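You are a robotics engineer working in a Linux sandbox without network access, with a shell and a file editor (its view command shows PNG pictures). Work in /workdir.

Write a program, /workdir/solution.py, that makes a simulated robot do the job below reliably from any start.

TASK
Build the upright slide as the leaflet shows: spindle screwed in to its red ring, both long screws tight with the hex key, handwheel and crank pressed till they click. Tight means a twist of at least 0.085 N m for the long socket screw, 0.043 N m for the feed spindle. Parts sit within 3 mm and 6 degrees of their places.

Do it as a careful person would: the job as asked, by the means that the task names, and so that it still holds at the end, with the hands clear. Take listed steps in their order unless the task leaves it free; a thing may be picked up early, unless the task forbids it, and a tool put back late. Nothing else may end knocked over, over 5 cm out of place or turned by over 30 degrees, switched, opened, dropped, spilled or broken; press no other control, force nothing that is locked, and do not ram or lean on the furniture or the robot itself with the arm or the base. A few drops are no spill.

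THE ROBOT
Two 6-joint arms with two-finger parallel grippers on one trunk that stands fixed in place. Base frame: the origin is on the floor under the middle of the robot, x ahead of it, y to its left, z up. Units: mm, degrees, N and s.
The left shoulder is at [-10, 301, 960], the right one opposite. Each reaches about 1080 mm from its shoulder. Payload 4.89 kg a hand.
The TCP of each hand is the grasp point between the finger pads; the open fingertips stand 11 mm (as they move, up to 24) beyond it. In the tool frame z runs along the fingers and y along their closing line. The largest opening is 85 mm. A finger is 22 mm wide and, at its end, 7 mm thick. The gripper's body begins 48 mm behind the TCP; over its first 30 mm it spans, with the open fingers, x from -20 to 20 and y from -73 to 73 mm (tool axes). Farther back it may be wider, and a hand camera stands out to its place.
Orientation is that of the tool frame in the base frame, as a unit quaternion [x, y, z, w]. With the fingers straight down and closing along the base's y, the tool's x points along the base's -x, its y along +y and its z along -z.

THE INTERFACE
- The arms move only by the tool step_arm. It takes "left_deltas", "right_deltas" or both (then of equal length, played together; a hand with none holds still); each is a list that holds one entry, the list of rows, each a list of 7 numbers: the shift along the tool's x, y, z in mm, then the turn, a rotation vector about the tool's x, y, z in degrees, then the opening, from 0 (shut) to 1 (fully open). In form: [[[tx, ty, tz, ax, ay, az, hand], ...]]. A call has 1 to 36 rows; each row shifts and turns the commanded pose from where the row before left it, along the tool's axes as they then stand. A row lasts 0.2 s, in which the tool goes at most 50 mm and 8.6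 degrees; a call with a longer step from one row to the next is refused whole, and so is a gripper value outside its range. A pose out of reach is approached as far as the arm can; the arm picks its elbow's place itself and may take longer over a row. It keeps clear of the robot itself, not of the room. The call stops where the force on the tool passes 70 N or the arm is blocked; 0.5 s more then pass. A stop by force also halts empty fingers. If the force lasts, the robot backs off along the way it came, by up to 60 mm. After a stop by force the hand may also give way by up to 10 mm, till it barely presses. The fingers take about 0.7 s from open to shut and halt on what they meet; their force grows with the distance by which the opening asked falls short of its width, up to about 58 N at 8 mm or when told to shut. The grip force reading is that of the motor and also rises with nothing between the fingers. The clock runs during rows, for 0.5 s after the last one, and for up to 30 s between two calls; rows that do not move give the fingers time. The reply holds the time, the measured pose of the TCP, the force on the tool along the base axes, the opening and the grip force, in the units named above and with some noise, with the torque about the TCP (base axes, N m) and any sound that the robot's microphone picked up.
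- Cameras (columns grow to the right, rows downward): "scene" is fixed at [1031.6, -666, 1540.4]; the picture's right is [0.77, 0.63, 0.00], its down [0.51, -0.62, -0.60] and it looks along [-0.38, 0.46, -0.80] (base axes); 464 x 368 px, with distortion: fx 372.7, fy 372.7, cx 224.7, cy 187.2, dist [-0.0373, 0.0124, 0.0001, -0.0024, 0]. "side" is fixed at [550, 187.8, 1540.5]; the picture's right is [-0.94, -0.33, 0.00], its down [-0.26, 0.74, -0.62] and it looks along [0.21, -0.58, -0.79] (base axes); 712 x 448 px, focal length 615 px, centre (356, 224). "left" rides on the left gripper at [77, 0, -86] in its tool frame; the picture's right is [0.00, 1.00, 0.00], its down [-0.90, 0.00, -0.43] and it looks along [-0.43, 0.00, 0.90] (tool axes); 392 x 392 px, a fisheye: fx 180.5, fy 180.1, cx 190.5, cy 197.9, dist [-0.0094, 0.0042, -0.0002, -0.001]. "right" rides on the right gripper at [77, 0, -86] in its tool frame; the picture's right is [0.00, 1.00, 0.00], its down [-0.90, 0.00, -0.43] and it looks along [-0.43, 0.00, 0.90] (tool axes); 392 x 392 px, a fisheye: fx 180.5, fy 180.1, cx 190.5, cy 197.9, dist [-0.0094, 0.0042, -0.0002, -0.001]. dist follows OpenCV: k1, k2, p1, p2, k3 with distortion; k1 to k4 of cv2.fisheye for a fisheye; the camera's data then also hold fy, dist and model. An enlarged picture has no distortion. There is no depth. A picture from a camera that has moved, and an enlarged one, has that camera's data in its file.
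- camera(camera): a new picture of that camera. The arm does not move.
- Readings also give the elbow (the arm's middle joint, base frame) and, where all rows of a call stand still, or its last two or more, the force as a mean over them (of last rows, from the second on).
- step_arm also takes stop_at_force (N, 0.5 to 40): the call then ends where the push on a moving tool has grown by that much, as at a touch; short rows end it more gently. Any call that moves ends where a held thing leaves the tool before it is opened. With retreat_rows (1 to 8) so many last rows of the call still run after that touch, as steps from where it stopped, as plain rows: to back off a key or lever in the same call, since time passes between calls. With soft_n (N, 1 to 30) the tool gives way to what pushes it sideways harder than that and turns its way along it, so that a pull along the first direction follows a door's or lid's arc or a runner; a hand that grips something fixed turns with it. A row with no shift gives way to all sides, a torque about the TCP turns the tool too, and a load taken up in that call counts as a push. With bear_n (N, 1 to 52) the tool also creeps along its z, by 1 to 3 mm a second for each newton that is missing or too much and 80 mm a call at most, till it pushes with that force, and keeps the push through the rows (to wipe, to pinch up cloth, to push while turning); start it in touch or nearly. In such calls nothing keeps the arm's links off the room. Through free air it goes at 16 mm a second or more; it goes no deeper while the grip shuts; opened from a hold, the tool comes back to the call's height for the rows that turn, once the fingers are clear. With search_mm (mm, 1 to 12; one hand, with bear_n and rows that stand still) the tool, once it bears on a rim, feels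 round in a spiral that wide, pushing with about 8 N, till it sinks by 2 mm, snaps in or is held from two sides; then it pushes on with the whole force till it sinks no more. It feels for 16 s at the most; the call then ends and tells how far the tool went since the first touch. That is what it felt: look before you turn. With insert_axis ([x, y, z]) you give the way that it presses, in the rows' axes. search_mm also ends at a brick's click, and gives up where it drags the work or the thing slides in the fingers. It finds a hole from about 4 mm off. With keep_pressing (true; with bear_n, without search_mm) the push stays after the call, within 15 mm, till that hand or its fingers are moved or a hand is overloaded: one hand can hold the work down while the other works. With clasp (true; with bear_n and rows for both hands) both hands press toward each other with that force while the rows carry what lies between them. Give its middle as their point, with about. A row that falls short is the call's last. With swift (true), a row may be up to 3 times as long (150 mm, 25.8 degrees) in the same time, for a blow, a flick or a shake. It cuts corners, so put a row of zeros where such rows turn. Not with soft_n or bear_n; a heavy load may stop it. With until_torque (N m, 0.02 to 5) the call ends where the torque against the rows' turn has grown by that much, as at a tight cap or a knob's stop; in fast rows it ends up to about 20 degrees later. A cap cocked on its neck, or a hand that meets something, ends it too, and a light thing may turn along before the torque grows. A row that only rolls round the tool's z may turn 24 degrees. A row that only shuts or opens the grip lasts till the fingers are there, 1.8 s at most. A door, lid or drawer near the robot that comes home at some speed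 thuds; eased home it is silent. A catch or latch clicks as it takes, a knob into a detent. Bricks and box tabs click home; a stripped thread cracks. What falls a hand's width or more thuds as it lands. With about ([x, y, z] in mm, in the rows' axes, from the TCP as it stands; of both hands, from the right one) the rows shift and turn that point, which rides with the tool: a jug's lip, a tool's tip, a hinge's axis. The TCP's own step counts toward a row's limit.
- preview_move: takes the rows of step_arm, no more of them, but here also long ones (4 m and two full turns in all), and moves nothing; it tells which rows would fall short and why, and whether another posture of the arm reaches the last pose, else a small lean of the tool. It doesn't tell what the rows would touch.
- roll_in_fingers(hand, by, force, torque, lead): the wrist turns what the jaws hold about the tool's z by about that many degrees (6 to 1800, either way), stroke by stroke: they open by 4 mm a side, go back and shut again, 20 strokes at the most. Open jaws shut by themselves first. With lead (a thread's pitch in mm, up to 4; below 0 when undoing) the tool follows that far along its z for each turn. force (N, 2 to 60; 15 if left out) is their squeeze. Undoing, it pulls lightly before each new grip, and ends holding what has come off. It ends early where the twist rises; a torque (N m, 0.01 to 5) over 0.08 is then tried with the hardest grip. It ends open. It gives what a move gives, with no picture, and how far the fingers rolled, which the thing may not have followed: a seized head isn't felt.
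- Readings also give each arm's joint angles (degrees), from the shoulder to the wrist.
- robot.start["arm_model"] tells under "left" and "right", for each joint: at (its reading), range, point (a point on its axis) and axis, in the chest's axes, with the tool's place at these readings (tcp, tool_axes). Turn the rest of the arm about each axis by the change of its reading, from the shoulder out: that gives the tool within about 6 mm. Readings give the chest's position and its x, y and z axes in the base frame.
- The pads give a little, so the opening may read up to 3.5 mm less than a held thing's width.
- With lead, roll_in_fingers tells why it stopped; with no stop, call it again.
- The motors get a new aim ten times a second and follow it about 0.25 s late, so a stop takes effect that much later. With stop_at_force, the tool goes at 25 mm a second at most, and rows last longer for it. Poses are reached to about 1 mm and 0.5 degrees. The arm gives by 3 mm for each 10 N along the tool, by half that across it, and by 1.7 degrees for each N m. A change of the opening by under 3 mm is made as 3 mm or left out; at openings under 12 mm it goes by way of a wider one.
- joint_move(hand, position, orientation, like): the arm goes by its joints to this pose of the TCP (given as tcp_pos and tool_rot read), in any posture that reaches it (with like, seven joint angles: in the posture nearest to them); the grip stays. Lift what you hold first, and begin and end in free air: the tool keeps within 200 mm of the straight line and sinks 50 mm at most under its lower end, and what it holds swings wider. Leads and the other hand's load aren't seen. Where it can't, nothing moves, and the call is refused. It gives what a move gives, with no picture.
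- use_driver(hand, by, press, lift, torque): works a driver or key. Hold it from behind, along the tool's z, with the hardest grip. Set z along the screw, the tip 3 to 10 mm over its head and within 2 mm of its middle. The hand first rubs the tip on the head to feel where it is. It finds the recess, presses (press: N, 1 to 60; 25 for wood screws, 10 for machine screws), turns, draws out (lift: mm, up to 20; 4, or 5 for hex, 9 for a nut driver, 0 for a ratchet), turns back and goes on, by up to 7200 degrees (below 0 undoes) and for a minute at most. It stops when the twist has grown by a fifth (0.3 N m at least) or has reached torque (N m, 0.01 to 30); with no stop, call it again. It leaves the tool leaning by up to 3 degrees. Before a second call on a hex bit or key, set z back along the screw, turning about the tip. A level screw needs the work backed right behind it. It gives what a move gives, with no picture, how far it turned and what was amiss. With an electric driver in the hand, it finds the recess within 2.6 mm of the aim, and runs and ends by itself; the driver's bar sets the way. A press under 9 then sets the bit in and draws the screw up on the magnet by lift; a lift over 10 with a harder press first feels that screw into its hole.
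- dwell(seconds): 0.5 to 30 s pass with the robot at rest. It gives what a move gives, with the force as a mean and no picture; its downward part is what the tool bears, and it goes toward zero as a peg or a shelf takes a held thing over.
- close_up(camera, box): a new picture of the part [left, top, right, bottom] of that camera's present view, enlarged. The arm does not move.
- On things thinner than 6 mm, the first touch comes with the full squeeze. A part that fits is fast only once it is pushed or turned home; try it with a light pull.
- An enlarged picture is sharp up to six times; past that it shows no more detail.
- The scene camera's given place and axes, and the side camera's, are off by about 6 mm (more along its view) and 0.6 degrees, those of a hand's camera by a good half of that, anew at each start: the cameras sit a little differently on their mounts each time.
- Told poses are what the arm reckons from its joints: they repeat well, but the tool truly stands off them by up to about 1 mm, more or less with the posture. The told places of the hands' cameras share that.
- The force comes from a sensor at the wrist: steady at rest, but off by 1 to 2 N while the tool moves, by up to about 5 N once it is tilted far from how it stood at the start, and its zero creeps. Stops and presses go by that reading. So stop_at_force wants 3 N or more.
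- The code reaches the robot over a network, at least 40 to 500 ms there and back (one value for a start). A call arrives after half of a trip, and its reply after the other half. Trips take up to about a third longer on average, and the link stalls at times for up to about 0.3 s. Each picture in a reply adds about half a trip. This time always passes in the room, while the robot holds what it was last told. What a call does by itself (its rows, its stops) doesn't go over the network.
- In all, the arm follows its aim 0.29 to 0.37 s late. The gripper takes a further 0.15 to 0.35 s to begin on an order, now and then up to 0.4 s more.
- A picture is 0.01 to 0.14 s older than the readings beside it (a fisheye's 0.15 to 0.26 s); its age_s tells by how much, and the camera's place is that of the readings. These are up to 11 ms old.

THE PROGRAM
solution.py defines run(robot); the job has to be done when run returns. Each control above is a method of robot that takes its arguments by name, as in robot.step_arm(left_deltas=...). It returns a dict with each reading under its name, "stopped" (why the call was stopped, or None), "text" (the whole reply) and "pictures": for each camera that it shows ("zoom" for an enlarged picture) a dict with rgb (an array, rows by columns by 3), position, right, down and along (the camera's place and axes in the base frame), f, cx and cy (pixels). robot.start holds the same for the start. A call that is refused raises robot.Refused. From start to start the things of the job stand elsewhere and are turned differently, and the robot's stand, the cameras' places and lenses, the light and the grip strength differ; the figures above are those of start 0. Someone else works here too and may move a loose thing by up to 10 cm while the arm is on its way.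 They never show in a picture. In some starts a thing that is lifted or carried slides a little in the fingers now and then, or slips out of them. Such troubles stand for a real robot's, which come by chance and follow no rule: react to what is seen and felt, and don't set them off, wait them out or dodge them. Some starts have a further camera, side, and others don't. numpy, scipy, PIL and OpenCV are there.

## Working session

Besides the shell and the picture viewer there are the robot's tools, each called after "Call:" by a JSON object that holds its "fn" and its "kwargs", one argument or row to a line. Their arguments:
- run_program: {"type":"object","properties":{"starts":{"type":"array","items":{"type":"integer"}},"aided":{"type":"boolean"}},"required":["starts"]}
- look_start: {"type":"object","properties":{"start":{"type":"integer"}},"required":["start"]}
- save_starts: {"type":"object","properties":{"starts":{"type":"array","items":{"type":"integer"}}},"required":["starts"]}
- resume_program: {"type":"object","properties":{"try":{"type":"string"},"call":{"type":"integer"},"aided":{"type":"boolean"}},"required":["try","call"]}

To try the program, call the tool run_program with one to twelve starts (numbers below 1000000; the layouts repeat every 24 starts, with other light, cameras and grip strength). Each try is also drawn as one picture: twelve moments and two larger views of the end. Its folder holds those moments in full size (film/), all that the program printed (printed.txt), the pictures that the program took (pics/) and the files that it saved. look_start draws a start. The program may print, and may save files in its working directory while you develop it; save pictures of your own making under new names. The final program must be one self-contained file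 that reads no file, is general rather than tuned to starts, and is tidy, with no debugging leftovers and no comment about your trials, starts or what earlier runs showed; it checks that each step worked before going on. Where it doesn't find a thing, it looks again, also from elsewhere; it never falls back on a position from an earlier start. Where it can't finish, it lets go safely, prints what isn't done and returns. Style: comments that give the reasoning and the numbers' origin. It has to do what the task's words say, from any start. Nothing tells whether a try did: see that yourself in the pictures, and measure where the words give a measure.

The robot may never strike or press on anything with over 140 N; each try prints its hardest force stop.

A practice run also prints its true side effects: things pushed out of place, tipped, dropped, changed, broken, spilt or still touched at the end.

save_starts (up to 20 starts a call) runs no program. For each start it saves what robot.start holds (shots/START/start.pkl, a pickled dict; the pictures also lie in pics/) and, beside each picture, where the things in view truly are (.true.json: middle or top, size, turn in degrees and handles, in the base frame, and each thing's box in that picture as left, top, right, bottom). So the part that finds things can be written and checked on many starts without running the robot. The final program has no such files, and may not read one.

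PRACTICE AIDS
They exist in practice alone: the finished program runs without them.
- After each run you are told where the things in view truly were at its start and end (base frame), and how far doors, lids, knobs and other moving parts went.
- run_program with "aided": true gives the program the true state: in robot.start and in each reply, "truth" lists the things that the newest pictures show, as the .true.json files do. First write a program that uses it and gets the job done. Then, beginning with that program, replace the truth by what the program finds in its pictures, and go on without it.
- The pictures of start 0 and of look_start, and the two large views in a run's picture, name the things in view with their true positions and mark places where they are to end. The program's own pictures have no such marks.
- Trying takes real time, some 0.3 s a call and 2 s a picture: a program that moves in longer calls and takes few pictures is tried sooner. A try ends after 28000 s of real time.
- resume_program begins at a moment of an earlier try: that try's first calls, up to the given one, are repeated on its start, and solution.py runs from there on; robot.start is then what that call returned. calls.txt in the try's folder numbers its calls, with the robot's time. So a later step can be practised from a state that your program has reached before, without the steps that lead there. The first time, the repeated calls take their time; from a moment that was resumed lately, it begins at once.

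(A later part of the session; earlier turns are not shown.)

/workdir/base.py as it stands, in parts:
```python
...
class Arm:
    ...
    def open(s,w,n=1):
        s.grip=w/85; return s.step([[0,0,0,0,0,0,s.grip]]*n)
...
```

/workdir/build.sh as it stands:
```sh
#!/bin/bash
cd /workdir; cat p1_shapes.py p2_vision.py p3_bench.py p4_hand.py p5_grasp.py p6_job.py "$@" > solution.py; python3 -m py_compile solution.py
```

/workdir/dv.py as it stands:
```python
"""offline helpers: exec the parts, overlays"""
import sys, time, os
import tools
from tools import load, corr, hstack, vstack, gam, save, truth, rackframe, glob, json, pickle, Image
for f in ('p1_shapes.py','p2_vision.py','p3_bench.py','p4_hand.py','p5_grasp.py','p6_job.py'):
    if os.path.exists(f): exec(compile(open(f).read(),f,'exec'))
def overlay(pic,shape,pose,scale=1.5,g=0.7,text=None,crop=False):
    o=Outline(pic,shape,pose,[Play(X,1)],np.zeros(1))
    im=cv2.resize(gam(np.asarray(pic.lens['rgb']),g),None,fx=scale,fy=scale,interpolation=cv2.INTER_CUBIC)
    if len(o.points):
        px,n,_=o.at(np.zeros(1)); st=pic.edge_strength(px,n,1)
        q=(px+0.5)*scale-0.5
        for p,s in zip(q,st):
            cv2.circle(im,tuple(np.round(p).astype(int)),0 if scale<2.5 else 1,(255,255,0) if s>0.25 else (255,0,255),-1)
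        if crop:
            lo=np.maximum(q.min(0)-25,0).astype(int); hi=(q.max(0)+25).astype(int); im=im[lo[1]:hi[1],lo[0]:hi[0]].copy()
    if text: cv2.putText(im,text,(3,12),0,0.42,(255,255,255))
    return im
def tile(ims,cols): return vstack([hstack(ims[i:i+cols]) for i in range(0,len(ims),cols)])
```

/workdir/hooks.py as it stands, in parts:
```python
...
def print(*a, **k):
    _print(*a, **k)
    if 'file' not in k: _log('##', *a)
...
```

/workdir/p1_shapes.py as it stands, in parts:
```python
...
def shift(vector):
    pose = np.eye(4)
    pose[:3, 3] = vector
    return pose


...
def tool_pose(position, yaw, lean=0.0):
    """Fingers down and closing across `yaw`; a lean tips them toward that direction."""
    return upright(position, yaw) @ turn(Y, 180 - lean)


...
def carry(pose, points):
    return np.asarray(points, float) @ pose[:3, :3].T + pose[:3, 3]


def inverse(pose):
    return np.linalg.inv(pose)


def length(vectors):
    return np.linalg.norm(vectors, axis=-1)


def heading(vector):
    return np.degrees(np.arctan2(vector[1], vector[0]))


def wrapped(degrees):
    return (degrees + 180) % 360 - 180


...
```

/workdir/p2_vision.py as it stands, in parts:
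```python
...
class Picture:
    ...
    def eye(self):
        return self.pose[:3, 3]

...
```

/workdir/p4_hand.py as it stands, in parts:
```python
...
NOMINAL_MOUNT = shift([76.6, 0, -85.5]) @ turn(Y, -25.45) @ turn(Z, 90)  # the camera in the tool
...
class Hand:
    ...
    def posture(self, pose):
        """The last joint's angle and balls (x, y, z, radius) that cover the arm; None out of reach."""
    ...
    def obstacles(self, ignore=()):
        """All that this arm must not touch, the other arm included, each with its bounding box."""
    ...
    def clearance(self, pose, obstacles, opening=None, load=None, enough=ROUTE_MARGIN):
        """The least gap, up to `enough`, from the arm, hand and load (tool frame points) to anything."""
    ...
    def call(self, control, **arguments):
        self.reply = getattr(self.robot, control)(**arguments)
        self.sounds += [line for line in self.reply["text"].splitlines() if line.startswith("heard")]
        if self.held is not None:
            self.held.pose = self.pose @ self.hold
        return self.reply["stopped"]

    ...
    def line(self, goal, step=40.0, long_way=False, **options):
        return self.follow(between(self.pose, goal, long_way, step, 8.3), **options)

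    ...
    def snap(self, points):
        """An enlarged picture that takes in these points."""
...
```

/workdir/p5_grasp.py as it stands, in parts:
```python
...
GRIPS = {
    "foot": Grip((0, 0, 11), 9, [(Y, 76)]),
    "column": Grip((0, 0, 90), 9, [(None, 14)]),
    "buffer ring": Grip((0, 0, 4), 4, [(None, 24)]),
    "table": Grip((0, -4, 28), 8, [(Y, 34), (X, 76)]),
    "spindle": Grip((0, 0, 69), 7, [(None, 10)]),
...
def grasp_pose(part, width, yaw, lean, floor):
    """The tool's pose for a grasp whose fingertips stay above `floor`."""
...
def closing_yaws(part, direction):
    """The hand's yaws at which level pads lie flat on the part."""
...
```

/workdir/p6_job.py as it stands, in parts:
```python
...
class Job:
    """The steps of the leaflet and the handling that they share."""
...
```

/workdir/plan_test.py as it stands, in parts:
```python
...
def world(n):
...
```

```bash
cd /workdir && cat > dbg1.py <<'EOF'
from plan_test import *
def why(n,kind,idx=0):
    j=world(n); h=j.hand; part=[p for p in j.bench.parts if p.name==kind][idx]
    print(n,kind,'rack',carry(inverse(j.bench.frame),part.middle),'dist',length((part.middle-h.shoulder)[:2]).round(),length((part.middle-h.other.shoulder)[:2]).round(),'axis-radial',round(wrapped(heading(part.pose[:3,2 if kind=='crank' else 0])-heading(part.middle-h.shoulder))))
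    obs=h.obstacles(ignore=[part,j.bench.fixtures[0]])
    for lean in (0,15,-15,25,-25,35,-35,45,-45):
      for d,w in GRIPS[kind].ways:
        best=None
        for yaw in closing_yaws(part,d):
            pose=grasp_pose(part,w,yaw,lean,741.2)
            if h.posture(pose) and h.posture(shift(25*Z)@pose):
                gs=[h.clearance(pose,([t],lo[None],hi[None]),w+7) for t,lo,hi in zip(*obs)]; i=int(np.argmin(gs))
                if best is None or gs[i]>best[0]: best=(round(gs[i],1),obs[0][i].name or i,round(yaw))
        if best: print('    ',lean,w,best,end='')
    print()
for a in [(3,'crank'),(5,'crank'),(12,'buffer ring',1),(12,'thrust ring'),(15,'thrust ring'),(15,'crank'),(18,'crank'),(18,'head plate'),(19,'head plate'),(23,'head plate'),(8,'table')]: why(*a)
EOF
python3 dbg1.py
```

```text
3 crank rack [140. -13.   6.] dist 810.0 956.0 axis-radial 40
     0 13 (np.float64(-4.5), 'key', -121)     15 13 (np.float64(-4.0), 0, 59)     -15 13 (np.float64(-4.0), 0, -121)     25 13 (np.float64(-3.0), 'key', -121)     -25 13 (np.float64(-3.0), 'key', 59)     35 13 (np.float64(-9.7), 0, 59)     -35 13 (np.float64(-9.7), 0, -121)     45 13 (np.float64(-10.8), 0, 59)     -45 13 (np.float64(-10.8), 0, -121)
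5 crank rack [ 52. 127.   6.] dist 790.0 804.0 axis-radial 152
     0 13 (np.float64(-7.8), 2, 3)     15 13 (np.float64(-7.3), 2, -177)     -15 13 (np.float64(-7.3), 2, 3)     25 13 (np.float64(-6.9), 2, -177)     -25 13 (np.float64(-6.9), 2, 3)     35 13 (np.float64(-8.0), 2, 3)     -35 13 (np.float64(-8.0), 2, -177)     45 13 (np.float64(-7.9), 2, 3)     -45 13 (np.float64(-7.9), 2, -177)
12 buffer ring rack [184.  98.   4.] dist 1005.0 998.0 axis-radial -55
     25 24 (np.float64(-3.2), 'key', 0)     -25 24 (np.float64(-3.8), 'key', 230)     35 24 (np.float64(-2.4), 'key', 70)     -35 24 (np.float64(-2.4), 'key', 250)     45 24 (np.float64(0.3), 0, 80)     -45 24 (np.float64(0.3), 0, 260)
12 thrust ring rack [134. 134.   4.] dist 976.0 938.0 axis-radial 37
     15 20 (np.float64(-7.5), 2, 50)     -15 20 (np.float64(-7.5), 2, 230)     25 20 (np.float64(-5.1), 'key', 60)     -25 20 (np.float64(-5.1), 'key', 250)     35 20 (np.float64(-4.9), 'key', 70)     -35 20 (np.float64(-4.9), 'key', 250)     45 20 (np.float64(-6.0), 'key', 90)     -45 20 (np.float64(-6.0), 'key', 270)
15 thrust ring rack [129. 126.   4.] dist 946.0 958.0 axis-radial -82
     15 20 (np.float64(-3.6), 'key', 60)     -15 20 (np.float64(-4.9), 'key', 270)     25 20 (np.float64(-5.1), 'key', 50)     -25 20 (np.float64(-5.1), 'key', 230)     35 20 (np.float64(-4.6), 'key', 100)     -35 20 (np.float64(-4.6), 'key', 280)     45 20 (np.float64(-4.9), 'key', 90)     -45 20 (np.float64(-4.9), 'key', 270)
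15 crank rack [235.  22.   6.] dist 1006.0 1101.0 axis-radial -119

18 crank rack [242. -36.   6.] dist 1011.0 1111.0 axis-radial 39
     35 13 (np.float64(9.8), 3, 56)     -35 13 (np.float64(9.8), 3, -124)     45 13 (np.float64(9.3), 'foot', 56)     -45 13 (np.float64(13.7), 3, -124)
18 head plate rack [  29. -420.    8.] dist 759.0 1197.0 axis-radial -6
     0 32 (np.float64(-47.5), 5, -13)     0 76 (np.float64(-47.7), 5, 77)     15 32 (np.float64(-53.2), 5, -13)     15 76 (np.float64(-5.7), 5, -103)     -15 32 (np.float64(-47.9), 5, -13)     -15 76 (np.float64(-5.7), 5, 77)     25 32 (np.float64(-62.1), 5, -13)     25 76 (14, 0, -103)     -25 32 (np.float64(-42.1), 5, -13)     -25 76 (14, 0, 77)     35 32 (np.float64(-55.3), 5, -13)     35 76 (14, 0, -103)     -35 76 (14, 0, 77)     45 32 (np.float64(-50.1), 5, -13)     45 76 (np.float64(5.0), 'buffer ring', -103)     -45 76 (14, 0, 77)
19 head plate rack [  74. -411.    8.] dist 704.0 1156.0 axis-radial 128
     0 32 (np.float64(-30.1), 5, -59)     0 76 (np.float64(-30.6), 5, 211)     15 32 (np.float64(0.7), 5, -59)     15 76 (np.float64(-0.5), 5, 211)     -15 32 (np.float64(0.7), 5, -239)     -15 76 (np.float64(-0.5), 5, 31)     25 32 (14, 0, -59)     25 76 (14, 0, 211)     -25 32 (14, 0, -239)     -25 76 (14, 0, 31)     35 32 (14, 0, -59)     35 76 (np.float64(10.2), 'foot', 211)     -35 32 (14, 0, -239)     -35 76 (14, 0, 31)     45 32 (np.float64(13.5), 'foot', -59)     45 76 (np.float64(-1.7), 'foot', 211)     -45 32 (np.float64(13.5), 'foot', -239)     -45 76 (14, 0, 31)
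23 head plate rack [  38. -387.    8.] dist 665.0 1115.0 axis-radial -23
     0 32 (np.float64(-20.6), 5, -28)     0 76 (np.float64(-20.1), 5, 62)     15 32 (np.float64(-23.8), 5, -28)     15 76 (14, 0, -118)     -15 32 (np.float64(-23.8), 5, 152)     -15 76 (14, 0, 62)     25 32 (np.float64(-10.5), 5, -28)     25 76 (14, 0, -118)     -25 32 (np.float64(-10.5), 5, 152)     -25 76 (14, 0, 62)     35 32 (np.float64(3.7), 5, -28)     35 76 (14, 0, -118)     -35 32 (np.float64(3.7), 5, 152)     -35 76 (14, 0, 62)     45 32 (14, 0, -28)     45 76 (14, 0, -118)     -45 32 (np.float64(-45.2), 4, -28)     -45 76 (14, 0, 62)
8 table rack [ 210. -103.   21.] dist 962.0 1118.0 axis-radial -115
     15 76 (14, 0, -11)     -15 76 (14, 0, -191)     25 76 (14, 0, -11)     -25 76 (14, 0, -191)     35 34 (14, 0, 79)     35 76 (14, 0, -11)     -35 34 (14, 0, -101)     -35 76 (14, 0, -191)     45 34 (14, 0, 79)     45 76 (14, 0, -11)     -45 34 (14, 0, -101)     -45 76 (14, 0, -191)
```

```bash
cd /workdir && cat > d2.py <<'EOF'


import pickle
def run(robot):
    j=Job(robot); L,R=j.hands; out=[]
    P=np.array([520,-250,1000.])
    R.line(tool_pose(P,0),rest=2)
    # the left camera looks level at the right hand from its left
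    cam=np.eye(4); cam[:3,:3]=np.array([X,-Z,Y]).T*[-1,1,-1]; cam[:3,3]=P+[0,300,45]
    goal=cam@inverse(NOMINAL_MOUNT)
    print(goal)
    robot.joint_move(hand='left',position=goal[:3,3].tolist(),orientation=Rotation.from_matrix(goal[:3,:3]).as_quat().tolist())
    L.call('dwell',seconds=1)
    print(L.pose)
    for yaw,w in ((0,20),(90,20),(90,85),(90,45),(90,0),(-90,20),(45,20)):
        R.opening=w; R.line(tool_pose(P,yaw),rest=5)
        for dz in (45,):
            p=L.snap(np.array([P+[x,0,z] for x in (-100,100) for z in (-30,170)]))
            out.append((p.lens,R.pose,R.width))
    pickle.dump(out,open('data.pkl','wb'))
EOF
./build.sh d2.py
```

```text
(no output)
```

Call:
{"fn": "run_program", "kwargs": {
  "starts": [0]
}}

```text
start 0: the program crashed; ended at 3 s after 2 calls; force stops 0; side effects: none; picture: runs/022_start0/film.png
truly, at the start (base frame, mm): slide foot middle [836.0, -300.0, 751.0], turned 58.0 degrees; guide column middle [685.0, -190.0, 794.0], turned -90.0 degrees; red buffer ring middle [665.0, -272.0, 744.0], turned 32.0 degrees; guide column middle [730.0, -190.0, 794.0], turned -90.0 degrees; red buffer ring middle [836.0, -531.0, 744.0], turned -68.0 degrees; slide table middle [633.0, -77.0, 761.0], turned -90.0 degrees; thrust ring middle [671.0, -317.0, 743.0], turned 68.0 degrees; head plate middle [703.0, -364.0, 748.0], turned -175.0 degrees; graduated collar middle [652.0, -508.0, 746.0], turned -6.0 degrees; long socket screw middle [684.0, -122.0, 806.0], turned -90.0 degrees; long socket screw middle [720.0, -122.0, 806.0], turned -90.0 degrees; feed spindle middle [775.0, -190.0, 786.0], turned -90.0 degrees; slide handwheel middle [710.0, -440.0, 748.0], turned 87.0 degrees; crank handle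 middle [613.0, -183.0, 746.0], turned 57.0 degrees; stepped shaft middle [680.0, -10.0, 774.0], turned -90.0 degrees; short shaft middle [715.0, -10.0, 767.0], turned -90.0 degrees
truly, at the end (base frame, mm): slide foot middle [836.0, -300.0, 751.0], turned 58.0 degrees; guide column middle [685.0, -190.0, 794.0], turned -90.0 degrees; red buffer ring middle [665.0, -272.0, 744.0], turned 32.0 degrees; guide column middle [730.0, -190.0, 794.0], turned -90.0 degrees; red buffer ring middle [836.0, -531.0, 744.0], turned -68.0 degrees; slide table middle [633.0, -77.0, 761.0], turned -90.0 degrees; thrust ring middle [671.0, -317.0, 743.0], turned 68.0 degrees; head plate middle [703.0, -364.0, 748.0], turned -175.0 degrees; graduated collar middle [652.0, -508.0, 746.0], turned -6.0 degrees; long socket screw middle [684.0, -122.0, 806.0], turned -90.0 degrees; long socket screw middle [720.0, -122.0, 806.0], turned -90.0 degrees; feed spindle middle [775.0, -190.0, 786.0], turned -90.0 degrees; slide handwheel middle [710.0, -440.0, 748.0], turned 87.0 degrees; crank handle middle [613.0, -183.0, 746.0], turned 57.0 degrees; stepped shaft middle [680.0, -10.0, 774.0], turned -90.0 degrees; short shaft middle [715.0, -10.0, 767.0], turned -90.0 degrees
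[[-5.52903924e-17 -1.00000000e+00 -2.63129619e-17  5.20000000e+02]
 [ 4.29723279e-01 -1.74935743e-33 -9.02960632e-01 -6.01199372e+01]
 [ 9.02960632e-01 -6.12323400e-17  4.29723279e-01  1.01257456e+03]
 [ 0.00000000e+00  0.00000000e+00  0.00000000e+00  1.00000000e+00]]
Traceback (most recent call last):
  File "solution.py", line 1505, in run
    robot.joint_move(hand='left',position=goal[:3,3].tolist(),orientation=Rotation.from_matrix(goal[:3,:3]).as_quat().tolist())
    ~~~~~~~~~~~~~~~~^^^^^^^^^^^^^^^^^^^^^^^^^^^^^^^^^^^^^^^^^^^^^^^^^^^^^^^^^^^^^^^^^^^^^^^^^^^^^^^^^^^^^^^^^^^^^^^^^^^^^^^^^^^
Refused: it found no way there; nothing moved
```

```bash
cd /workdir && ls && wc -l p*.py hooks.py plan_test.py && cat build.sh && cat p1_shapes.py
```

```text
__pycache__
a1.py
a10.py
a11.py
a12.py
a2.py
a3.py
a4.py
a5.py
a6.py
a7.py
a8.py
a9.py
an1.py
an2.py
base.py
build.sh
d1.py
d2.py
data.pkl
dbg1.py
dv.py
fake.py
hooks.py
mk.sh
p1_shapes.py
p2_vision.py
p3_bench.py
p4_hand.py
p5_grasp.py
p6_job.py
pics
plan_test.py
runs
shots
solution.py
start0
t1.py
tmp
tools.py
  259 p1_shapes.py
  242 p2_vision.py
  130 p3_bench.py
  379 p4_hand.py
   94 p5_grasp.py
  389 p6_job.py
   42 plan_test.py
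   75 hooks.py
   42 plan_test.py
 1652 total
#!/bin/bash
cd /workdir; cat p1_shapes.py p2_vision.py p3_bench.py p4_hand.py p5_grasp.py p6_job.py "$@" > solution.py; python3 -m py_compile solution.py
"""Builds the upright slide of the leaflet with one arm and its hand camera.

The program finds the bench by its bolted racks, calibrates the hand camera on the columns
that stand there and surveys the loose parts.  Each part is then measured from straight above,
picked up, measured again in the fingers, and lowered onto its freshly measured seat until it
is felt to rest at the right height.

Units are mm, degrees and N.  Poses are 4x4 matrices, in the base frame unless said otherwise.
"""
import copy
import functools
import itertools
from collections import namedtuple

import cv2
import numpy as np
from scipy import ndimage
from scipy.optimize import least_squares
from scipy.spatial.transform import Rotation


class Setback(Exception):
    """A step did not work out; it may be tried again."""


class Dropped(Setback):
    """The part has left the fingers."""


# ------------------------------------------------------------------------------------ poses

X, Y, Z = np.eye(3)


def shift(vector):
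    pose = np.eye(4)
    pose[:3, 3] = vector
    return pose


def turn(axis, degrees, pivot=(0, 0, 0)):
    pose = np.eye(4)
    pose[:3, :3] = cv2.Rodrigues(np.radians(degrees) * np.asarray(axis, float))[0]
    pose[:3, 3] = pivot - pose[:3, :3] @ pivot
    return pose


def upright(position, yaw=0.0):
    return shift(position) @ turn(Z, yaw)


def tool_pose(position, yaw, lean=0.0):
    """Fingers down and closing across `yaw`; a lean tips them toward that direction."""
    return upright(position, yaw) @ turn(Y, 180 - lean)


def moved_to(pose, position):
    return shift(position - pose[:3, 3]) @ pose


def carry(pose, points):
    return np.asarray(points, float) @ pose[:3, :3].T + pose[:3, 3]


def inverse(pose):
    return np.linalg.inv(pose)


def length(vectors):
    return np.linalg.norm(vectors, axis=-1)


def heading(vector):
    return np.degrees(np.arctan2(vector[1], vector[0]))


def wrapped(degrees):
    return (degrees + 180) % 360 - 180


def rotation_between(start, end):
    """The rotation vector from one pose to another, in the first one's axes."""
    return Rotation.from_matrix(start[:3, :3].T @ end[:3, :3]).as_rotvec(degrees=True)


# ----------------------------------------------------------------------------------- shapes

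class Shape:
    """Boxes and turned bodies, for distances, and their edges, for matching with pictures."""

    def __init__(self):
        self.middles, self.halves, self.is_round = [], [], []
        self.low, self.high = np.full(3, np.inf), np.full(3, -np.inf)
        self.circles, self.lines, self.barrels = [], [], []

    def solid(self, xs, ys, zs, is_round=False):
        low, high = np.sort(np.array([xs, ys, zs], float)).T
        self.low, self.high = np.minimum(self.low, low), np.maximum(self.high, high)
        self.middles.append((low + high) / 2)
        self.halves.append((high - low) / 2)
        self.is_round.append(is_round)
        return self

    def box(self, xs, ys, zs, chamfer=0.0):
        """A block with its edges; the chamfer runs round its top."""
        def outline(inset, z):
            return [np.array([xs[i] + inset * (1 - 2 * i), ys[j] + inset * (1 - 2 * j), z])
                    for i, j in ((0, 0), (1, 0), (1, 1), (0, 1))]
        loops = [outline(0, zs[0]), outline(0, zs[1] - chamfer)]
        self.lines += zip(*loops)
        for loop in loops + [outline(chamfer, zs[1])] * (chamfer > 0):
            self.lines += zip(loop, loop[1:] + loop[:1])
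        return self.solid(xs, ys, zs)

    def turned(self, *profile):
        """A body of revolution about z from its (radius, height) profile, bottom to top."""
        self.circles += [(np.array([0.0, 0.0, z]), radius) for radius, z in profile]
        for (r0, z0), (r1, z1) in zip(profile, profile[1:]):
            radius = min(r0, r1)
            if z1 > z0:
                self.solid((-radius, radius), (-radius, radius), (z0, z1), is_round=True)
                self.barrels += [(radius, z0, z1)] * (r0 == r1)
        return self

    def holes(self, xs, z, *radii):
        """The mouths of holes along the x axis: each has a circle for its bore and its chamfer."""
        self.circles += [(np.array([x, 0.0, z]), radius) for x in xs for radius in radii]
        return self

    def distance(self, points):
        """The signed distance of points, given in the shape's frame, from its surface."""
        halves, is_round = np.array(self.halves), np.array(self.is_round)
        offset = abs(points[..., None, :] - np.array(self.middles))
        beyond = offset - halves
        radial = np.hypot(offset[..., 0], offset[..., 1]) - halves[:, 0]
        beyond[..., 0] = np.where(is_round, radial, beyond[..., 0])
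        beyond[..., 1] = np.where(is_round, -np.inf, beyond[..., 1])
        return (length(np.maximum(beyond, 0)) + np.minimum(beyond.max(-1), 0)).min(-1)

    def surface(self, spacing):
        """Points spread over the outside of every solid."""
        points = []
        for middle, half, is_round in zip(self.middles, self.halves, self.is_round):
            axes = [np.linspace(-1, 1, int(np.ceil(2 * h / spacing)) + 1) for h in half]
            grid = np.stack(np.meshgrid(*axes), -1).reshape(-1, 3)
            grid = grid[abs(grid).max(1) == 1]
            if is_round:
                grid[:, :2] /= np.maximum(1, length(grid[:, :2]))[:, None]
            points.append(middle + grid * half)
        return np.vstack(points)

    def edges(self, eye, spacing):
        """Points on all edges and on the outlines seen from `eye`, with their tangents."""
        lines, points, tangents = list(self.lines), [], []
        for radius, z0, z1 in self.barrels:
            if length(eye[:2]) > radius:
                for side in (-1, 1):
                    angle = np.arctan2(eye[1], eye[0]) + side * np.arccos(radius / length(eye[:2]))
                    base = radius * np.array([np.cos(angle), np.sin(angle), 0])
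                    lines.append((base + z0 * Z, base + z1 * Z))
        for start, end in lines:
            count = max(1, int(length(end - start) / spacing))
            points.append(start + np.outer((np.arange(count) + 0.5) / count, end - start))
            tangents.append(np.tile((end - start) / length(end - start), (count, 1)))
        for middle, radius in self.circles:
            # Small circles get more than their share of points: they mark where parts mate.
            count = 4 * max(8, int(np.pi * radius / spacing / 2))
            angles = np.arange(count) * 2 * np.pi / count
            outward = np.outer(np.cos(angles), X) + np.outer(np.sin(angles), Y)
            points.append(middle + radius * outward)
            tangents.append(np.cross(Z, outward))
        return np.vstack(points), np.vstack(tangents)


class Thing:
    """A shape at a pose."""

    def __init__(self, shape, pose, name=""):
        self.shape, self.pose, self.name = shape, pose, name

    @property
    def position(self):
        return self.pose[:3, 3]

    @property
    def middle(self):
        return carry(self.pose, (self.shape.low + self.shape.high) / 2)

    def corners(self):
        return carry(self.pose, list(itertools.product(*zip(self.shape.low, self.shape.high))))

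    def distance(self, points, within=np.inf):
        """Signed distances; those of `within` and more are not worked out."""
        local = carry(inverse(self.pose), points)
        near = ((local > self.shape.low - within) & (local < self.shape.high + within)).all(-1)
        result = np.full(near.shape, float(within))
        if near.any():
            result[near] = self.shape.distance(local[near])
        return result


def in_sight(points, eye, things):
    """Which points are not hidden from the eye by any of the things."""
    rays = eye - points
    # Fine steps near the point catch its own part; later ones are finer than a finger is thick.
    steps = np.concatenate([[0.7, 1.5, 2.5, 4], np.arange(6, length(rays).min() - 30, 4)])
    samples = points[:, None] + (rays / length(rays)[:, None])[:, None] * steps[:, None]
    seen = np.ones(len(points), bool)
    low, high = samples.min((0, 1)), samples.max((0, 1))
    for thing in things:
        corners = thing.corners()
        if (corners.max(0) > low).all() and (corners.min(0) < high).all():
            seen[seen] = (thing.distance(samples[seen], within=1) > -0.1).all(1)
    return seen


def face(*radii):
    """Circles about the origin: the end of a rod or the mouth of a hole."""
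    rim = max(radii)
    return Shape().holes([0], 0, *radii).solid((-rim, rim), (-rim, rim), (-0.1, 0), is_round=True)


# The parts, as measured in enlarged pictures.  Each stands on its origin as it does in the
# finished slide, with x along the line of the columns and the label and the slots toward -y.
COLUMN_OFFSET = 24.0
CRANK_OFFSET = 19.0
BOTH_COLUMNS = (-COLUMN_OFFSET, COLUMN_OFFSET)
SHAPES = {
    "foot": Shape().box((-58, 58), (-38, 38), (0, 22), 0.9).holes(BOTH_COLUMNS, 22, 7.1, 8.15),
    "column": Shape().turned((6.5, 0), (7, 0.5), (7, 99.5), (6.5, 100)).holes([0], 100, 3.2, 4.1),
    "buffer ring": Shape().turned((12, 0), (12, 7.8)).holes([0], 8, 7.2, 8.4),
    "table": Shape().box((-38, 38), (-21, 13), (0, 35.8)).holes(BOTH_COLUMNS, 36, 7.15)
                    .turned((9, 36), (9, 41.5), (8.5, 42)).holes([0], 42, 4.35, 5.7),
    "spindle": Shape().turned((4.2, 0), (5, 0.8), (5, 37.5), (9, 37.5), (9, 43.3), (5, 43.5),
                              (5, 75.3), (4, 75.5), (4, 84.1), (3.05, 85)),
    "thrust ring": Shape().turned((10, 0), (10, 6.6), (9.6, 7)).holes([0], 7, 5.1, 6.25),
    "head plate": Shape().box((-38, 38), (-16, 16), (0, 16), 0.8).holes([0], 16, 5.1, 5.9)
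                         .holes(BOTH_COLUMNS, 16, 3.3, 4),
    "screw": Shape().turned((2.4, 0), (3, 0.6), (3, 118), (5, 118), (5, 123.5), (4.5, 124))
                    .holes([0], 124, 2.8),
    # The key's handle is rounded, so its outline lies a little inside its top and bottom.
    "key": Shape().turned((2.7, 0), (2.7, 68), (7.5, 68), (7.5, 90))
                  .box((-33.7, 33.7), (-8, 8), (92, 103)).solid((-31, 31), (-5, 5), (90, 106)),
    "collar": Shape().turned((13, 0), (13, 11.8)).holes([0], 12, 5.1, 5.7),
    "handwheel": Shape().turned((12, 0), (27, 6), (27, 15), (26, 16)).holes([0], 16, 4.05, 4.55)
                        .holes([CRANK_OFFSET], 16, 3.15),
    "crank": Shape().turned((2.4, 0), (3, 0.6), (3, 8), (6.4, 8), (6.4, 34.2), (4.7, 36)),
}
FOOT_HOLE, COLUMN_TOP, NUT_MOUTH = face(7.1, 8.15), face(3.2, 4.1, 6.5, 7), face(4.35, 5.7, 8.5, 9)
SPINDLE_TOP, PLATE_HOLE, SCREW_HEAD = face(3.05, 4), face(3.3, 4), face(2.8, 4.5, 5)
CRANK_HOLE, RACK_HOLE = face(3.15), face(3.3)
ROUND_PARTS = ("column", "buffer ring", "spindle", "thrust ring", "screw", "collar", "handwheel", "crank")


def resting(kind, tilt=0.0, roll=0.0):
    """The pose of a part that is tipped over by these angles and lies on z = 0, about the origin."""
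    shape, pose = SHAPES[kind], turn(Y, tilt) @ turn(Z, roll)
    lowest = carry(pose, shape.surface(2))[:, 2].min()
    return shift([*-Thing(shape, pose).middle[:2], -lowest]) @ pose
```

```bash
cd /workdir && cat p2_vision.py
```

```text
# ----------------------------------------------------------------------------------- vision

def camera_pose(data):
    pose = np.eye(4)
    pose[:3] = np.array([data["right"], data["down"], data["along"], data["position"]], float).T
    return pose


def project(lens, pose, points):
    """Pixels of points, for a camera with these lens data at this pose."""
    local = carry(inverse(pose), points)
    off_axis = length(local[..., :2]) + 1e-9
    if lens.get("model") == "fisheye":
        radius = np.arctan2(off_axis, local[..., 2])
    else:
        radius = np.minimum(off_axis / np.maximum(local[..., 2], 1e-6), 20)
    k1, k2 = lens.get("dist", (0, 0))[:2]
    scale = radius * (1 + k1 * radius ** 2 + k2 * radius ** 4) / off_axis
    focal = np.array([lens["f"], lens.get("fy", lens["f"])])
    return local[..., :2] * scale[..., None] * focal + [lens["cx"], lens["cy"]]


def sample(image, pixels):
    """The image at an array of pixels; zero outside it."""
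    flat = pixels.reshape(-1, 2).astype(np.float32)
    rows = np.resize(flat, (-(-len(flat) // 1024), 1024, 2))  # OpenCV limits a map's sides
    values = cv2.remap(image, rows, None, cv2.INTER_LINEAR)
    return values.reshape(-1, *image.shape[2:])[:len(flat)].reshape(pixels.shape[:-1] + image.shape[2:])


def smooth(image, sigma):
    return cv2.GaussianBlur(image, (0, 0), sigma)


def edge_map(tone, blur):
    """Edge direction as a doubled angle, about 1 long on any clear edge, light or dark.

    Doubling makes an edge count the same whichever side is brighter, as shiny parts need.
    """
    soft = smooth(tone, blur)
    dx, dy = (cv2.Sobel(soft, cv2.CV_32F, *order, scale=1 / 8) for order in ((1, 0), (0, 1)))
    energy = (dx * dx + dy * dy).sum(-1)
    grain = 3 * np.median(energy) + (0.012 / blur) ** 2
    doubled = np.dstack([(dx * dx - dy * dy).sum(-1), 2 * (dx * dy).sum(-1)])
    return doubled / (0.5 * energy + smooth(energy, 1.5 * blur) + grain)[..., None]


class Picture:
    """A picture with its camera's pose and the things that may block the view."""

    def __init__(self, data, pose=None, tool=None, blockers=()):
        self.lens, self.tool, self.blockers = data, tool, list(blockers)
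        self.pose = camera_pose(data) if pose is None else pose
        # On a log scale, black parts show their edges as well as bright ones do.
        self.tone = np.log(np.asarray(data["rgb"], np.float32) + 8)
        self.edge_maps = {}

    @property
    def eye(self):
        return self.pose[:3, 3]

    def project(self, points):
        return project(self.lens, self.pose, points)

    def behind(self, things):
        """The same picture with more things that may block the view."""
        picture = copy.copy(self)
        picture.blockers = self.blockers + list(things)
        return picture

    def ray(self, pixel):
        """The direction of a pixel of an enlarged picture."""
        return self.pose[:3, :3] @ [*(pixel - [self.lens["cx"], self.lens["cy"]]) / self.lens["f"], 1]

    def holds(self, pixels, margin=3):
        return ((pixels > margin) & (pixels < np.array(self.tone.shape[1::-1]) - 1 - margin)).all(-1)

    def colours(self):
        """Log ratios green/red and green/blue and log brightness, all relative to the green mat.

        Set against the mat, they depend neither on the light nor on the camera's colour cast.
        """
        colours = smooth(self.tone, 0.8) @ np.float32([[-1, 0, 0], [1, 1, 1], [0, -1, 0]])
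        mat = (colours[..., 0] > 0.27) & (colours[..., 1] > 0.04)
        return colours - (np.median(colours[mat], 0) if mat.any() else np.float32([0.4, 0.2, 4.3]))

    def likeness(self, colour, points):
        """How nearly each point shows this colour, from 0 to 1; 0 outside the picture."""
        mean, spread = np.float32(colour)
        image = np.exp(-(((self.colours - mean) / spread) ** 2).sum(-1) / 2)
        return sample(np.minimum(1.5 * image, 1), self.project(points))

    def edge_strength(self, pixels, normals, blur):
        """How well the picture shows an edge with this normal at each pixel, up to about 1."""
        if blur not in self.edge_maps:
            self.edge_maps[blur] = edge_map(self.tone, blur)
        nx, ny = normals[..., 0], normals[..., 1]
        doubled = sample(self.edge_maps[blur], pixels)
        return doubled[..., 0] * (nx * nx - ny * ny) + doubled[..., 1] * 2 * nx * ny


# One way in which a thing may be off: a shift along the axis or, with a pivot, a turn about it.
Play = namedtuple("Play", "axis span pivot", defaults=[None])
Match = namedtuple("Match", "pose quality amounts")


def displaced(pose, plays, amounts):
    for play, amount in zip(plays, amounts):
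        step = shift(play.axis * amount) if play.pivot is None else turn(play.axis, amount, play.pivot)
        pose = step @ pose
    return pose


def flat_play(middle, reach, yaw=0.0):
    """The plays of a thing that rests on a level face; turns come first, so the pivot holds."""
    return [Play(Z, yaw, np.array(middle))] * (yaw > 0) + [Play(X, reach), Play(Y, reach)]


class Outline:
    """The edges of a thing that a picture should show, and how they move with its plays."""

    def __init__(self, picture, itself, plays, amounts):
        self.picture, self.start, self.plays = picture, itself.pose, plays
        shape, here = itself.shape, displaced(itself.pose, plays, amounts)
        spacing = length(shape.high - shape.low) / 90
        points, tangents = shape.edges(carry(inverse(here), picture.eye), spacing)
        world = carry(here, points)
        rays = world - picture.eye
        end_on = length(np.cross(tangents @ here[:3, :3].T, rays)) < 0.2 * length(rays)
        keep = picture.holds(picture.project(world)) & ~end_on
        if keep.any():
            others = [thing for thing in picture.blockers if thing is not itself]
            keep[keep] = in_sight(world[keep], picture.eye, [Thing(shape, here), *others])
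        self.points, self.tangents = points[keep], tangents[keep]

    def at(self, amounts):
        """Pixels, their normals, and the pixels' motion per unit of each play."""
        def pixels(points, change=0):
            return self.picture.project(carry(displaced(self.start, self.plays, amounts + change), points))
        base = pixels(self.points)
        along = pixels(self.points + 0.1 * self.tangents) - base
        normals = along[:, ::-1] * [1, -1] / (length(along)[:, None] + 1e-9)
        motion = [(pixels(self.points, 0.1 * unit) - base) / 0.1 for unit in np.eye(len(amounts))]
        return base, normals, np.stack(motion, -1)


def match(picture, thing, plays):
    """Moves a thing within its plays until its edges lie on the picture's.

    A grid search on blurred edges proposes places, least squares refines each, and the one with
    the greatest share of its edges in the picture wins: that share is the quality.
    """
    spans, nothing = np.array([play.span for play in plays], float), np.zeros(len(plays))
    outline = Outline(picture, thing, plays, nothing)
    if len(outline.points) < 20:
        return Match(thing.pose, 0.0, nothing)
    pixels, normals, motion = outline.at(nothing)
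    reach = spans * np.sqrt((motion ** 2).sum(1).mean(0))
    for blur in (1.5, 2.2, 3.3, 5, 7.5):
        counts = 2 * np.round(reach / (1.3 * blur)).astype(int) + 1
        if counts.prod() < 12000:
            break
    axes = [np.linspace(-span, span, n) if n > 1 else [0.0] for span, n in zip(spans, counts)]
    grid = np.stack(np.meshgrid(*axes, indexing="ij"), -1)
    few = np.random.default_rng(0).permutation(len(pixels))[:160]
    trial = pixels[few] + np.tensordot(grid, motion[few], ([-1], [-1]))
    score = picture.edge_strength(trial, normals[few], blur).mean(-1)
    peaks = score == ndimage.maximum_filter(score, 3)
    results = []
    for amounts in grid[peaks][np.argsort(-score[peaks])[:4]]:
        outline = Outline(picture, thing, plays, amounts)
        if len(outline.points) >= 20:
            results.append(refine(outline, amounts, spans, blur))
    return max(results, key=lambda result: result.quality, default=Match(thing.pose, 0.0, nothing))


def refine(outline, amounts, spans, first_blur):
    """Pulls each edge point toward the nearest strong edge across it, at ever finer blur."""
    picture = outline.picture
    for blur in [blur for blur in (7.5, 5, 3.3, 2.2, 1.5, 1, 1) if blur <= first_blur]:
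        offsets = np.linspace(-2.5, 2.5, 21) * blur
        for _ in range(2):
            pixels, normals, motion = outline.at(amounts)
            across = pixels[:, None] + normals[:, None] * offsets[:, None]
            strength = picture.edge_strength(across, normals[:, None], blur)
            best = (strength * np.exp(-(offsets / blur) ** 2 / 18)).argmax(1)
            miss, height = offsets[best], np.clip(strength.max(1), 0, 1)
            slope, change = np.einsum("ni,nik->nk", normals, motion), np.zeros(len(amounts))
            for _ in range(4):
                weight = height ** 2 / (1 + ((miss - slope @ change) / (0.7 * blur)) ** 2)
                # Errors of the model are shared by its points, so they count as 20 measurements.
                weight *= 20 / len(weight) / blur ** 2
                prior = np.diag((2 / spans) ** 2)
                change = np.linalg.solve(slope.T * weight @ slope + prior,
                                         slope.T * weight @ miss - prior @ amounts)
            amounts = amounts + change
    pixels, normals, _ = outline.at(amounts)
    near = pixels[:, None] + normals[:, None] * np.array([-0.8, 0, 0.8])[:, None]
    quality = np.clip(picture.edge_strength(near, normals[:, None], 1).max(1) / 0.5, 0, 1).mean()
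    return Match(displaced(outline.start, outline.plays, amounts), float(quality), amounts)


def edge_fit(picture, thing):
    """The mean strength of the picture's edges along a thing's, as it stands."""
    outline = Outline(picture, thing, [Play(X, 1)], np.zeros(1))
    if len(outline.points) == 0:
        return 0.0
    pixels, normals, _ = outline.at(np.zeros(1))
    return picture.edge_strength(pixels, normals, 1.5).mean()


def footprints(evidence, grid, shape, rest, yaws, count):
    """The poses at which a shape's footprint is best filled with evidence and set off from its
    surroundings, each with a score of up to 1.

    `evidence` runs from -1 to 1 over a regular `grid` of points, whose columns follow the base's
    x and whose rows its y.  `rest` sets the shape down on z = 0, about the origin.
    """
    cell = grid[0, 1, 0] - grid[0, 0, 0]
    thing = Thing(shape, rest)
    half = int(length(thing.corners()[:, :2]).max() / cell) + 4
    steps = np.arange(-half, half + 1) * cell
    heights = np.linspace(0, thing.corners()[:, 2].max(), 7)
    gap = thing.distance(np.stack(np.meshgrid(steps, steps, heights), -1), 4 * cell).min(-1)
    inside, around = gap < 0, (gap > cell / 2) & (gap < 3.5 * cell)
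    template = np.float32(inside / inside.sum() - around / around.sum()) / 2
    scores = []
    for yaw in yaws:
        turned = cv2.warpAffine(template, cv2.getRotationMatrix2D((half, half), -yaw, 1), template.shape)
        scores.append(cv2.filter2D(np.float32(evidence), -1, turned, borderType=cv2.BORDER_CONSTANT))
    best, which = np.max(scores, 0), np.argmax(scores, 0)
    peaks = np.argwhere(best == ndimage.maximum_filter(best, half))
    peaks = sorted(map(tuple, peaks), key=lambda peak: -best[peak])[:count]
    return [(best[peak], upright(grid[peak], yaws[which[peak]]) @ rest) for peak in peaks]


def level_grid(middle, reach, cell):
    steps = np.arange(-reach, reach, cell)
    return np.stack(np.meshgrid(steps, steps, [0.0]), -1)[:, :, 0] + middle
```

```bash
cd /workdir && cat p3_bench.py
```

```text
# ------------------------------------------------------------------------------------ bench

# Colours as Picture.colours gives them: the mean and the spread seen across pictures.
MAT = ((0, 0, 0), (0.1, 0.1, 0.8))
WOOD = ((-0.8, 0.14, -0.4), (0.25, 0.15, 0.5))
WHITE = ((-0.38, -0.14, 0.7), (0.12, 0.1, 0.5))
BLACK = ((-0.39, -0.13, -1.0), (0.14, 0.12, 0.5))
STEEL = ((-0.33, -0.12, 0.3), (0.15, 0.12, 0.9))
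LABEL = ((-0.38, -0.12, 0.3), (0.14, 0.12, 0.7))
FOOT_FLANK = ((-0.1, -0.3, -0.5), (0.1, 0.12, 0.6))
COLOURS = {
    "foot": ((-0.13, -0.34, -0.1), (0.1, 0.1, 0.5)),
    "buffer ring": ((-1.7, -0.2, -1.0), (0.5, 0.2, 0.6)),
    "thrust ring": ((-0.52, 0.39, 0.25), (0.15, 0.18, 0.6)),
    "head plate": ((-0.36, -0.2, -0.5), (0.12, 0.1, 0.35)),
    "key": ((-0.14, -0.55, -0.3), (0.15, 0.2, 0.6)),
    "table": WHITE, "collar": WHITE, "handwheel": WHITE,
    "crank": BLACK, "screw": BLACK, "column": STEEL, "spindle": STEEL,
}

# The bench's frame lies on the mat under the first column, with x along the racks, away from
# the robot.  The racks are bolted down, so once they are found, so are the bench's edges and
# all else that is fixed to it.  The sizes were measured in the hand camera's pictures.
NOMINAL_BENCH_HEIGHT = 740.0
RACKS = Shape().box((-18, 108), (-17, 17), (0, 36)).box((-18, 108), (51, 85), (0, 36))
WOODWORK = (Shape().solid((-18, 108), (-17, 17), (0, 36)).solid((-18, 108), (51, 85), (0, 36))
            .solid((-22, 152), (163, 197), (0, 22)).solid((197, 231), (213, 247), (0, 32))
            .solid((153, 187), (10, 40), (0, 12)))
RACK_HOLES = (("column", 0, 0), ("column", 45, 0), ("spindle", 90, 0),
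              ("screw", 0, 68), ("screw", 36, 68), ("key", 91, 68))
RACK_FLOOR = 4.0  # the holes end this far above the mat
LOOSE_PARTS = ("foot", "table", "handwheel", "head plate", "collar", "crank", "thrust ring",
               "buffer ring", "buffer ring")
MAT_LOW, MAT_HIGH = np.array([-85, -590]), np.array([280, 160])  # the part of it that is free
FIXTURES = (
    (Shape().solid((-85, 600), (-590, 690), (-40, 0)), np.eye(4)),  # bench top
    (WOODWORK, np.eye(4)),
    (Shape().solid((-30, 120), (-10, 10), (0, 6)).solid((-30, 120), (58, 78), (0, 6))
     .solid((-34, 164), (170, 190), (0, 6)).solid((160, 180), (-3, 53), (0, 6))
     .solid((204, 224), (200, 260), (0, 6)), np.eye(4)),  # bolted tabs
    (Shape().solid((-15, 145), (172, 188), (0, 75)).solid((198, 230), (214, 246), (0, 150))
     .solid((-85, 280), (245, 690), (0, 60)), np.eye(4)),  # the other kit and its screwdriver
    (Shape().solid((0, 200), (-480, 690), (0, 340)), shift(280 * X) @ turn(Y, 28)),  # leaflets
    (Shape().solid((-600, 600), (-700, -585), (-700, 900)), np.eye(4)),  # wall
    (Shape().solid((-1000, -160), (-700, -490), (-700, 900)), np.eye(4)),  # door
)


def rack_guesses(pictures):
    """Frames at which wood on green, summed over the pictures, is laid out like the racks."""
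    grid = level_grid([700, 0, NOMINAL_BENCH_HEIGHT + 25], 900, 5)
    evidence = np.mean([picture.likeness(WOOD, grid) - picture.likeness(MAT, grid)
                        for picture in pictures], 0)
    rest = shift([-100, -110, 0])
    found = footprints(evidence, grid, WOODWORK, rest, range(-90, 91, 3), 3)
    return [(score, shift(-25 * Z) @ pose) for score, pose in found]


class Bench:
    """What is known to stand on the bench."""

    def __init__(self):
        self.frame = None
        self.fixtures, self.parts = [], []
        self.unsurveyed = True

    def set_frame(self, frame):
        self.frame = frame
        self.fixtures = [Thing(shape, frame @ pose) for shape, pose in FIXTURES]

    @property
    def height(self):
        return self.frame[2, 3]

    @property
    def things(self):
        """Until every loose part has been seen, the tallest of them might lie anywhere."""
        anywhere = Shape().solid(*zip(MAT_LOW, MAT_HIGH), (0, SHAPES["table"].high[2]))
        return self.fixtures + self.parts + [Thing(anywhere, self.frame)] * self.unsurveyed

    def hole(self, x, y):
        """The pose of a part that stands in a rack; the key's handle lies across the rack."""
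        return self.frame @ upright([x, y, RACK_FLOOR], 90)

    def gap(self, thing, pose, enough=40.0):
        """The least distance that a thing at this pose has from the mat's edges and other things."""
        points = carry(pose, thing.shape.surface(12))
        local = carry(inverse(self.frame), points)[:, :2]
        others = [other for other in self.fixtures[1:] + self.parts if other is not thing]
        return min((local - MAT_LOW).min(), *[other.distance(points, enough).min() for other in others])

    def is_vacant(self, point):
        """Whether a point lies over the mat and beside all that is known."""
        points = np.array([[*point[:2], self.height + z] for z in (3, 10)])
        return (carry(inverse(self.frame), point)[:2] > MAT_LOW).all() and all(
            other.distance(points, 5).min() > 3 for other in self.fixtures[1:] + self.parts)

    def recognise(self, pictures, kind, rests):
        """The likeliest place in any picture of a part lying in one of these ways, or None.

        Its colour and footprint propose places, and its edges decide between them.
        """
        shape, proposals = SHAPES[kind], []
        for picture, rest in itertools.product(pictures, rests):
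            top = Thing(shape, rest).corners()[:, 2].max()
            ray = picture.ray(np.array(picture.tone.shape[1::-1]) / 2)
            grid = level_grid(picture.eye + ray * (self.height + 0.8 * top - picture.eye[2]) / ray[2], 230, 2)
            evidence = 2 * picture.likeness(COLOURS[kind], grid) - 1
            yaws = [0] if kind in ROUND_PARTS and rest[2, 2] > 0.99 else range(0, 360, 10)
            for score, pose in footprints(evidence, grid, shape, rest, yaws, 4):
                thing = Thing(shape, shift(-0.8 * top * Z) @ pose, kind)
                if score > 0.2 and self.is_vacant(thing.middle):
                    proposals.append((score, picture, thing))
        best, best_score = None, 0.15
        for score, picture, thing in sorted(proposals, key=lambda proposal: -proposal[0])[:5]:
            found = match_lying(picture.behind(self.fixtures + self.parts), thing, 7, 12, either_way=True)
            if found.quality > 0.6 and score * found.quality > best_score:
                best, best_score = Thing(shape, found.pose, kind), score * found.quality
        return best


def match_lying(picture, part, reach, yaw, either_way=False):
    """Matches a part that lies on the mat, if need be also turned end for end."""
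    if part.name in ROUND_PARTS and part.pose[2, 2] > 0.99:
        return match(picture, part, flat_play(part.middle, reach))
    twin = Thing(part.shape, turn(Z, 180, part.middle) @ part.pose)
    return max((match(picture, thing, flat_play(part.middle, reach, yaw)) for thing in (part, twin)[:1 + either_way]),
               key=lambda found: found.quality)
```

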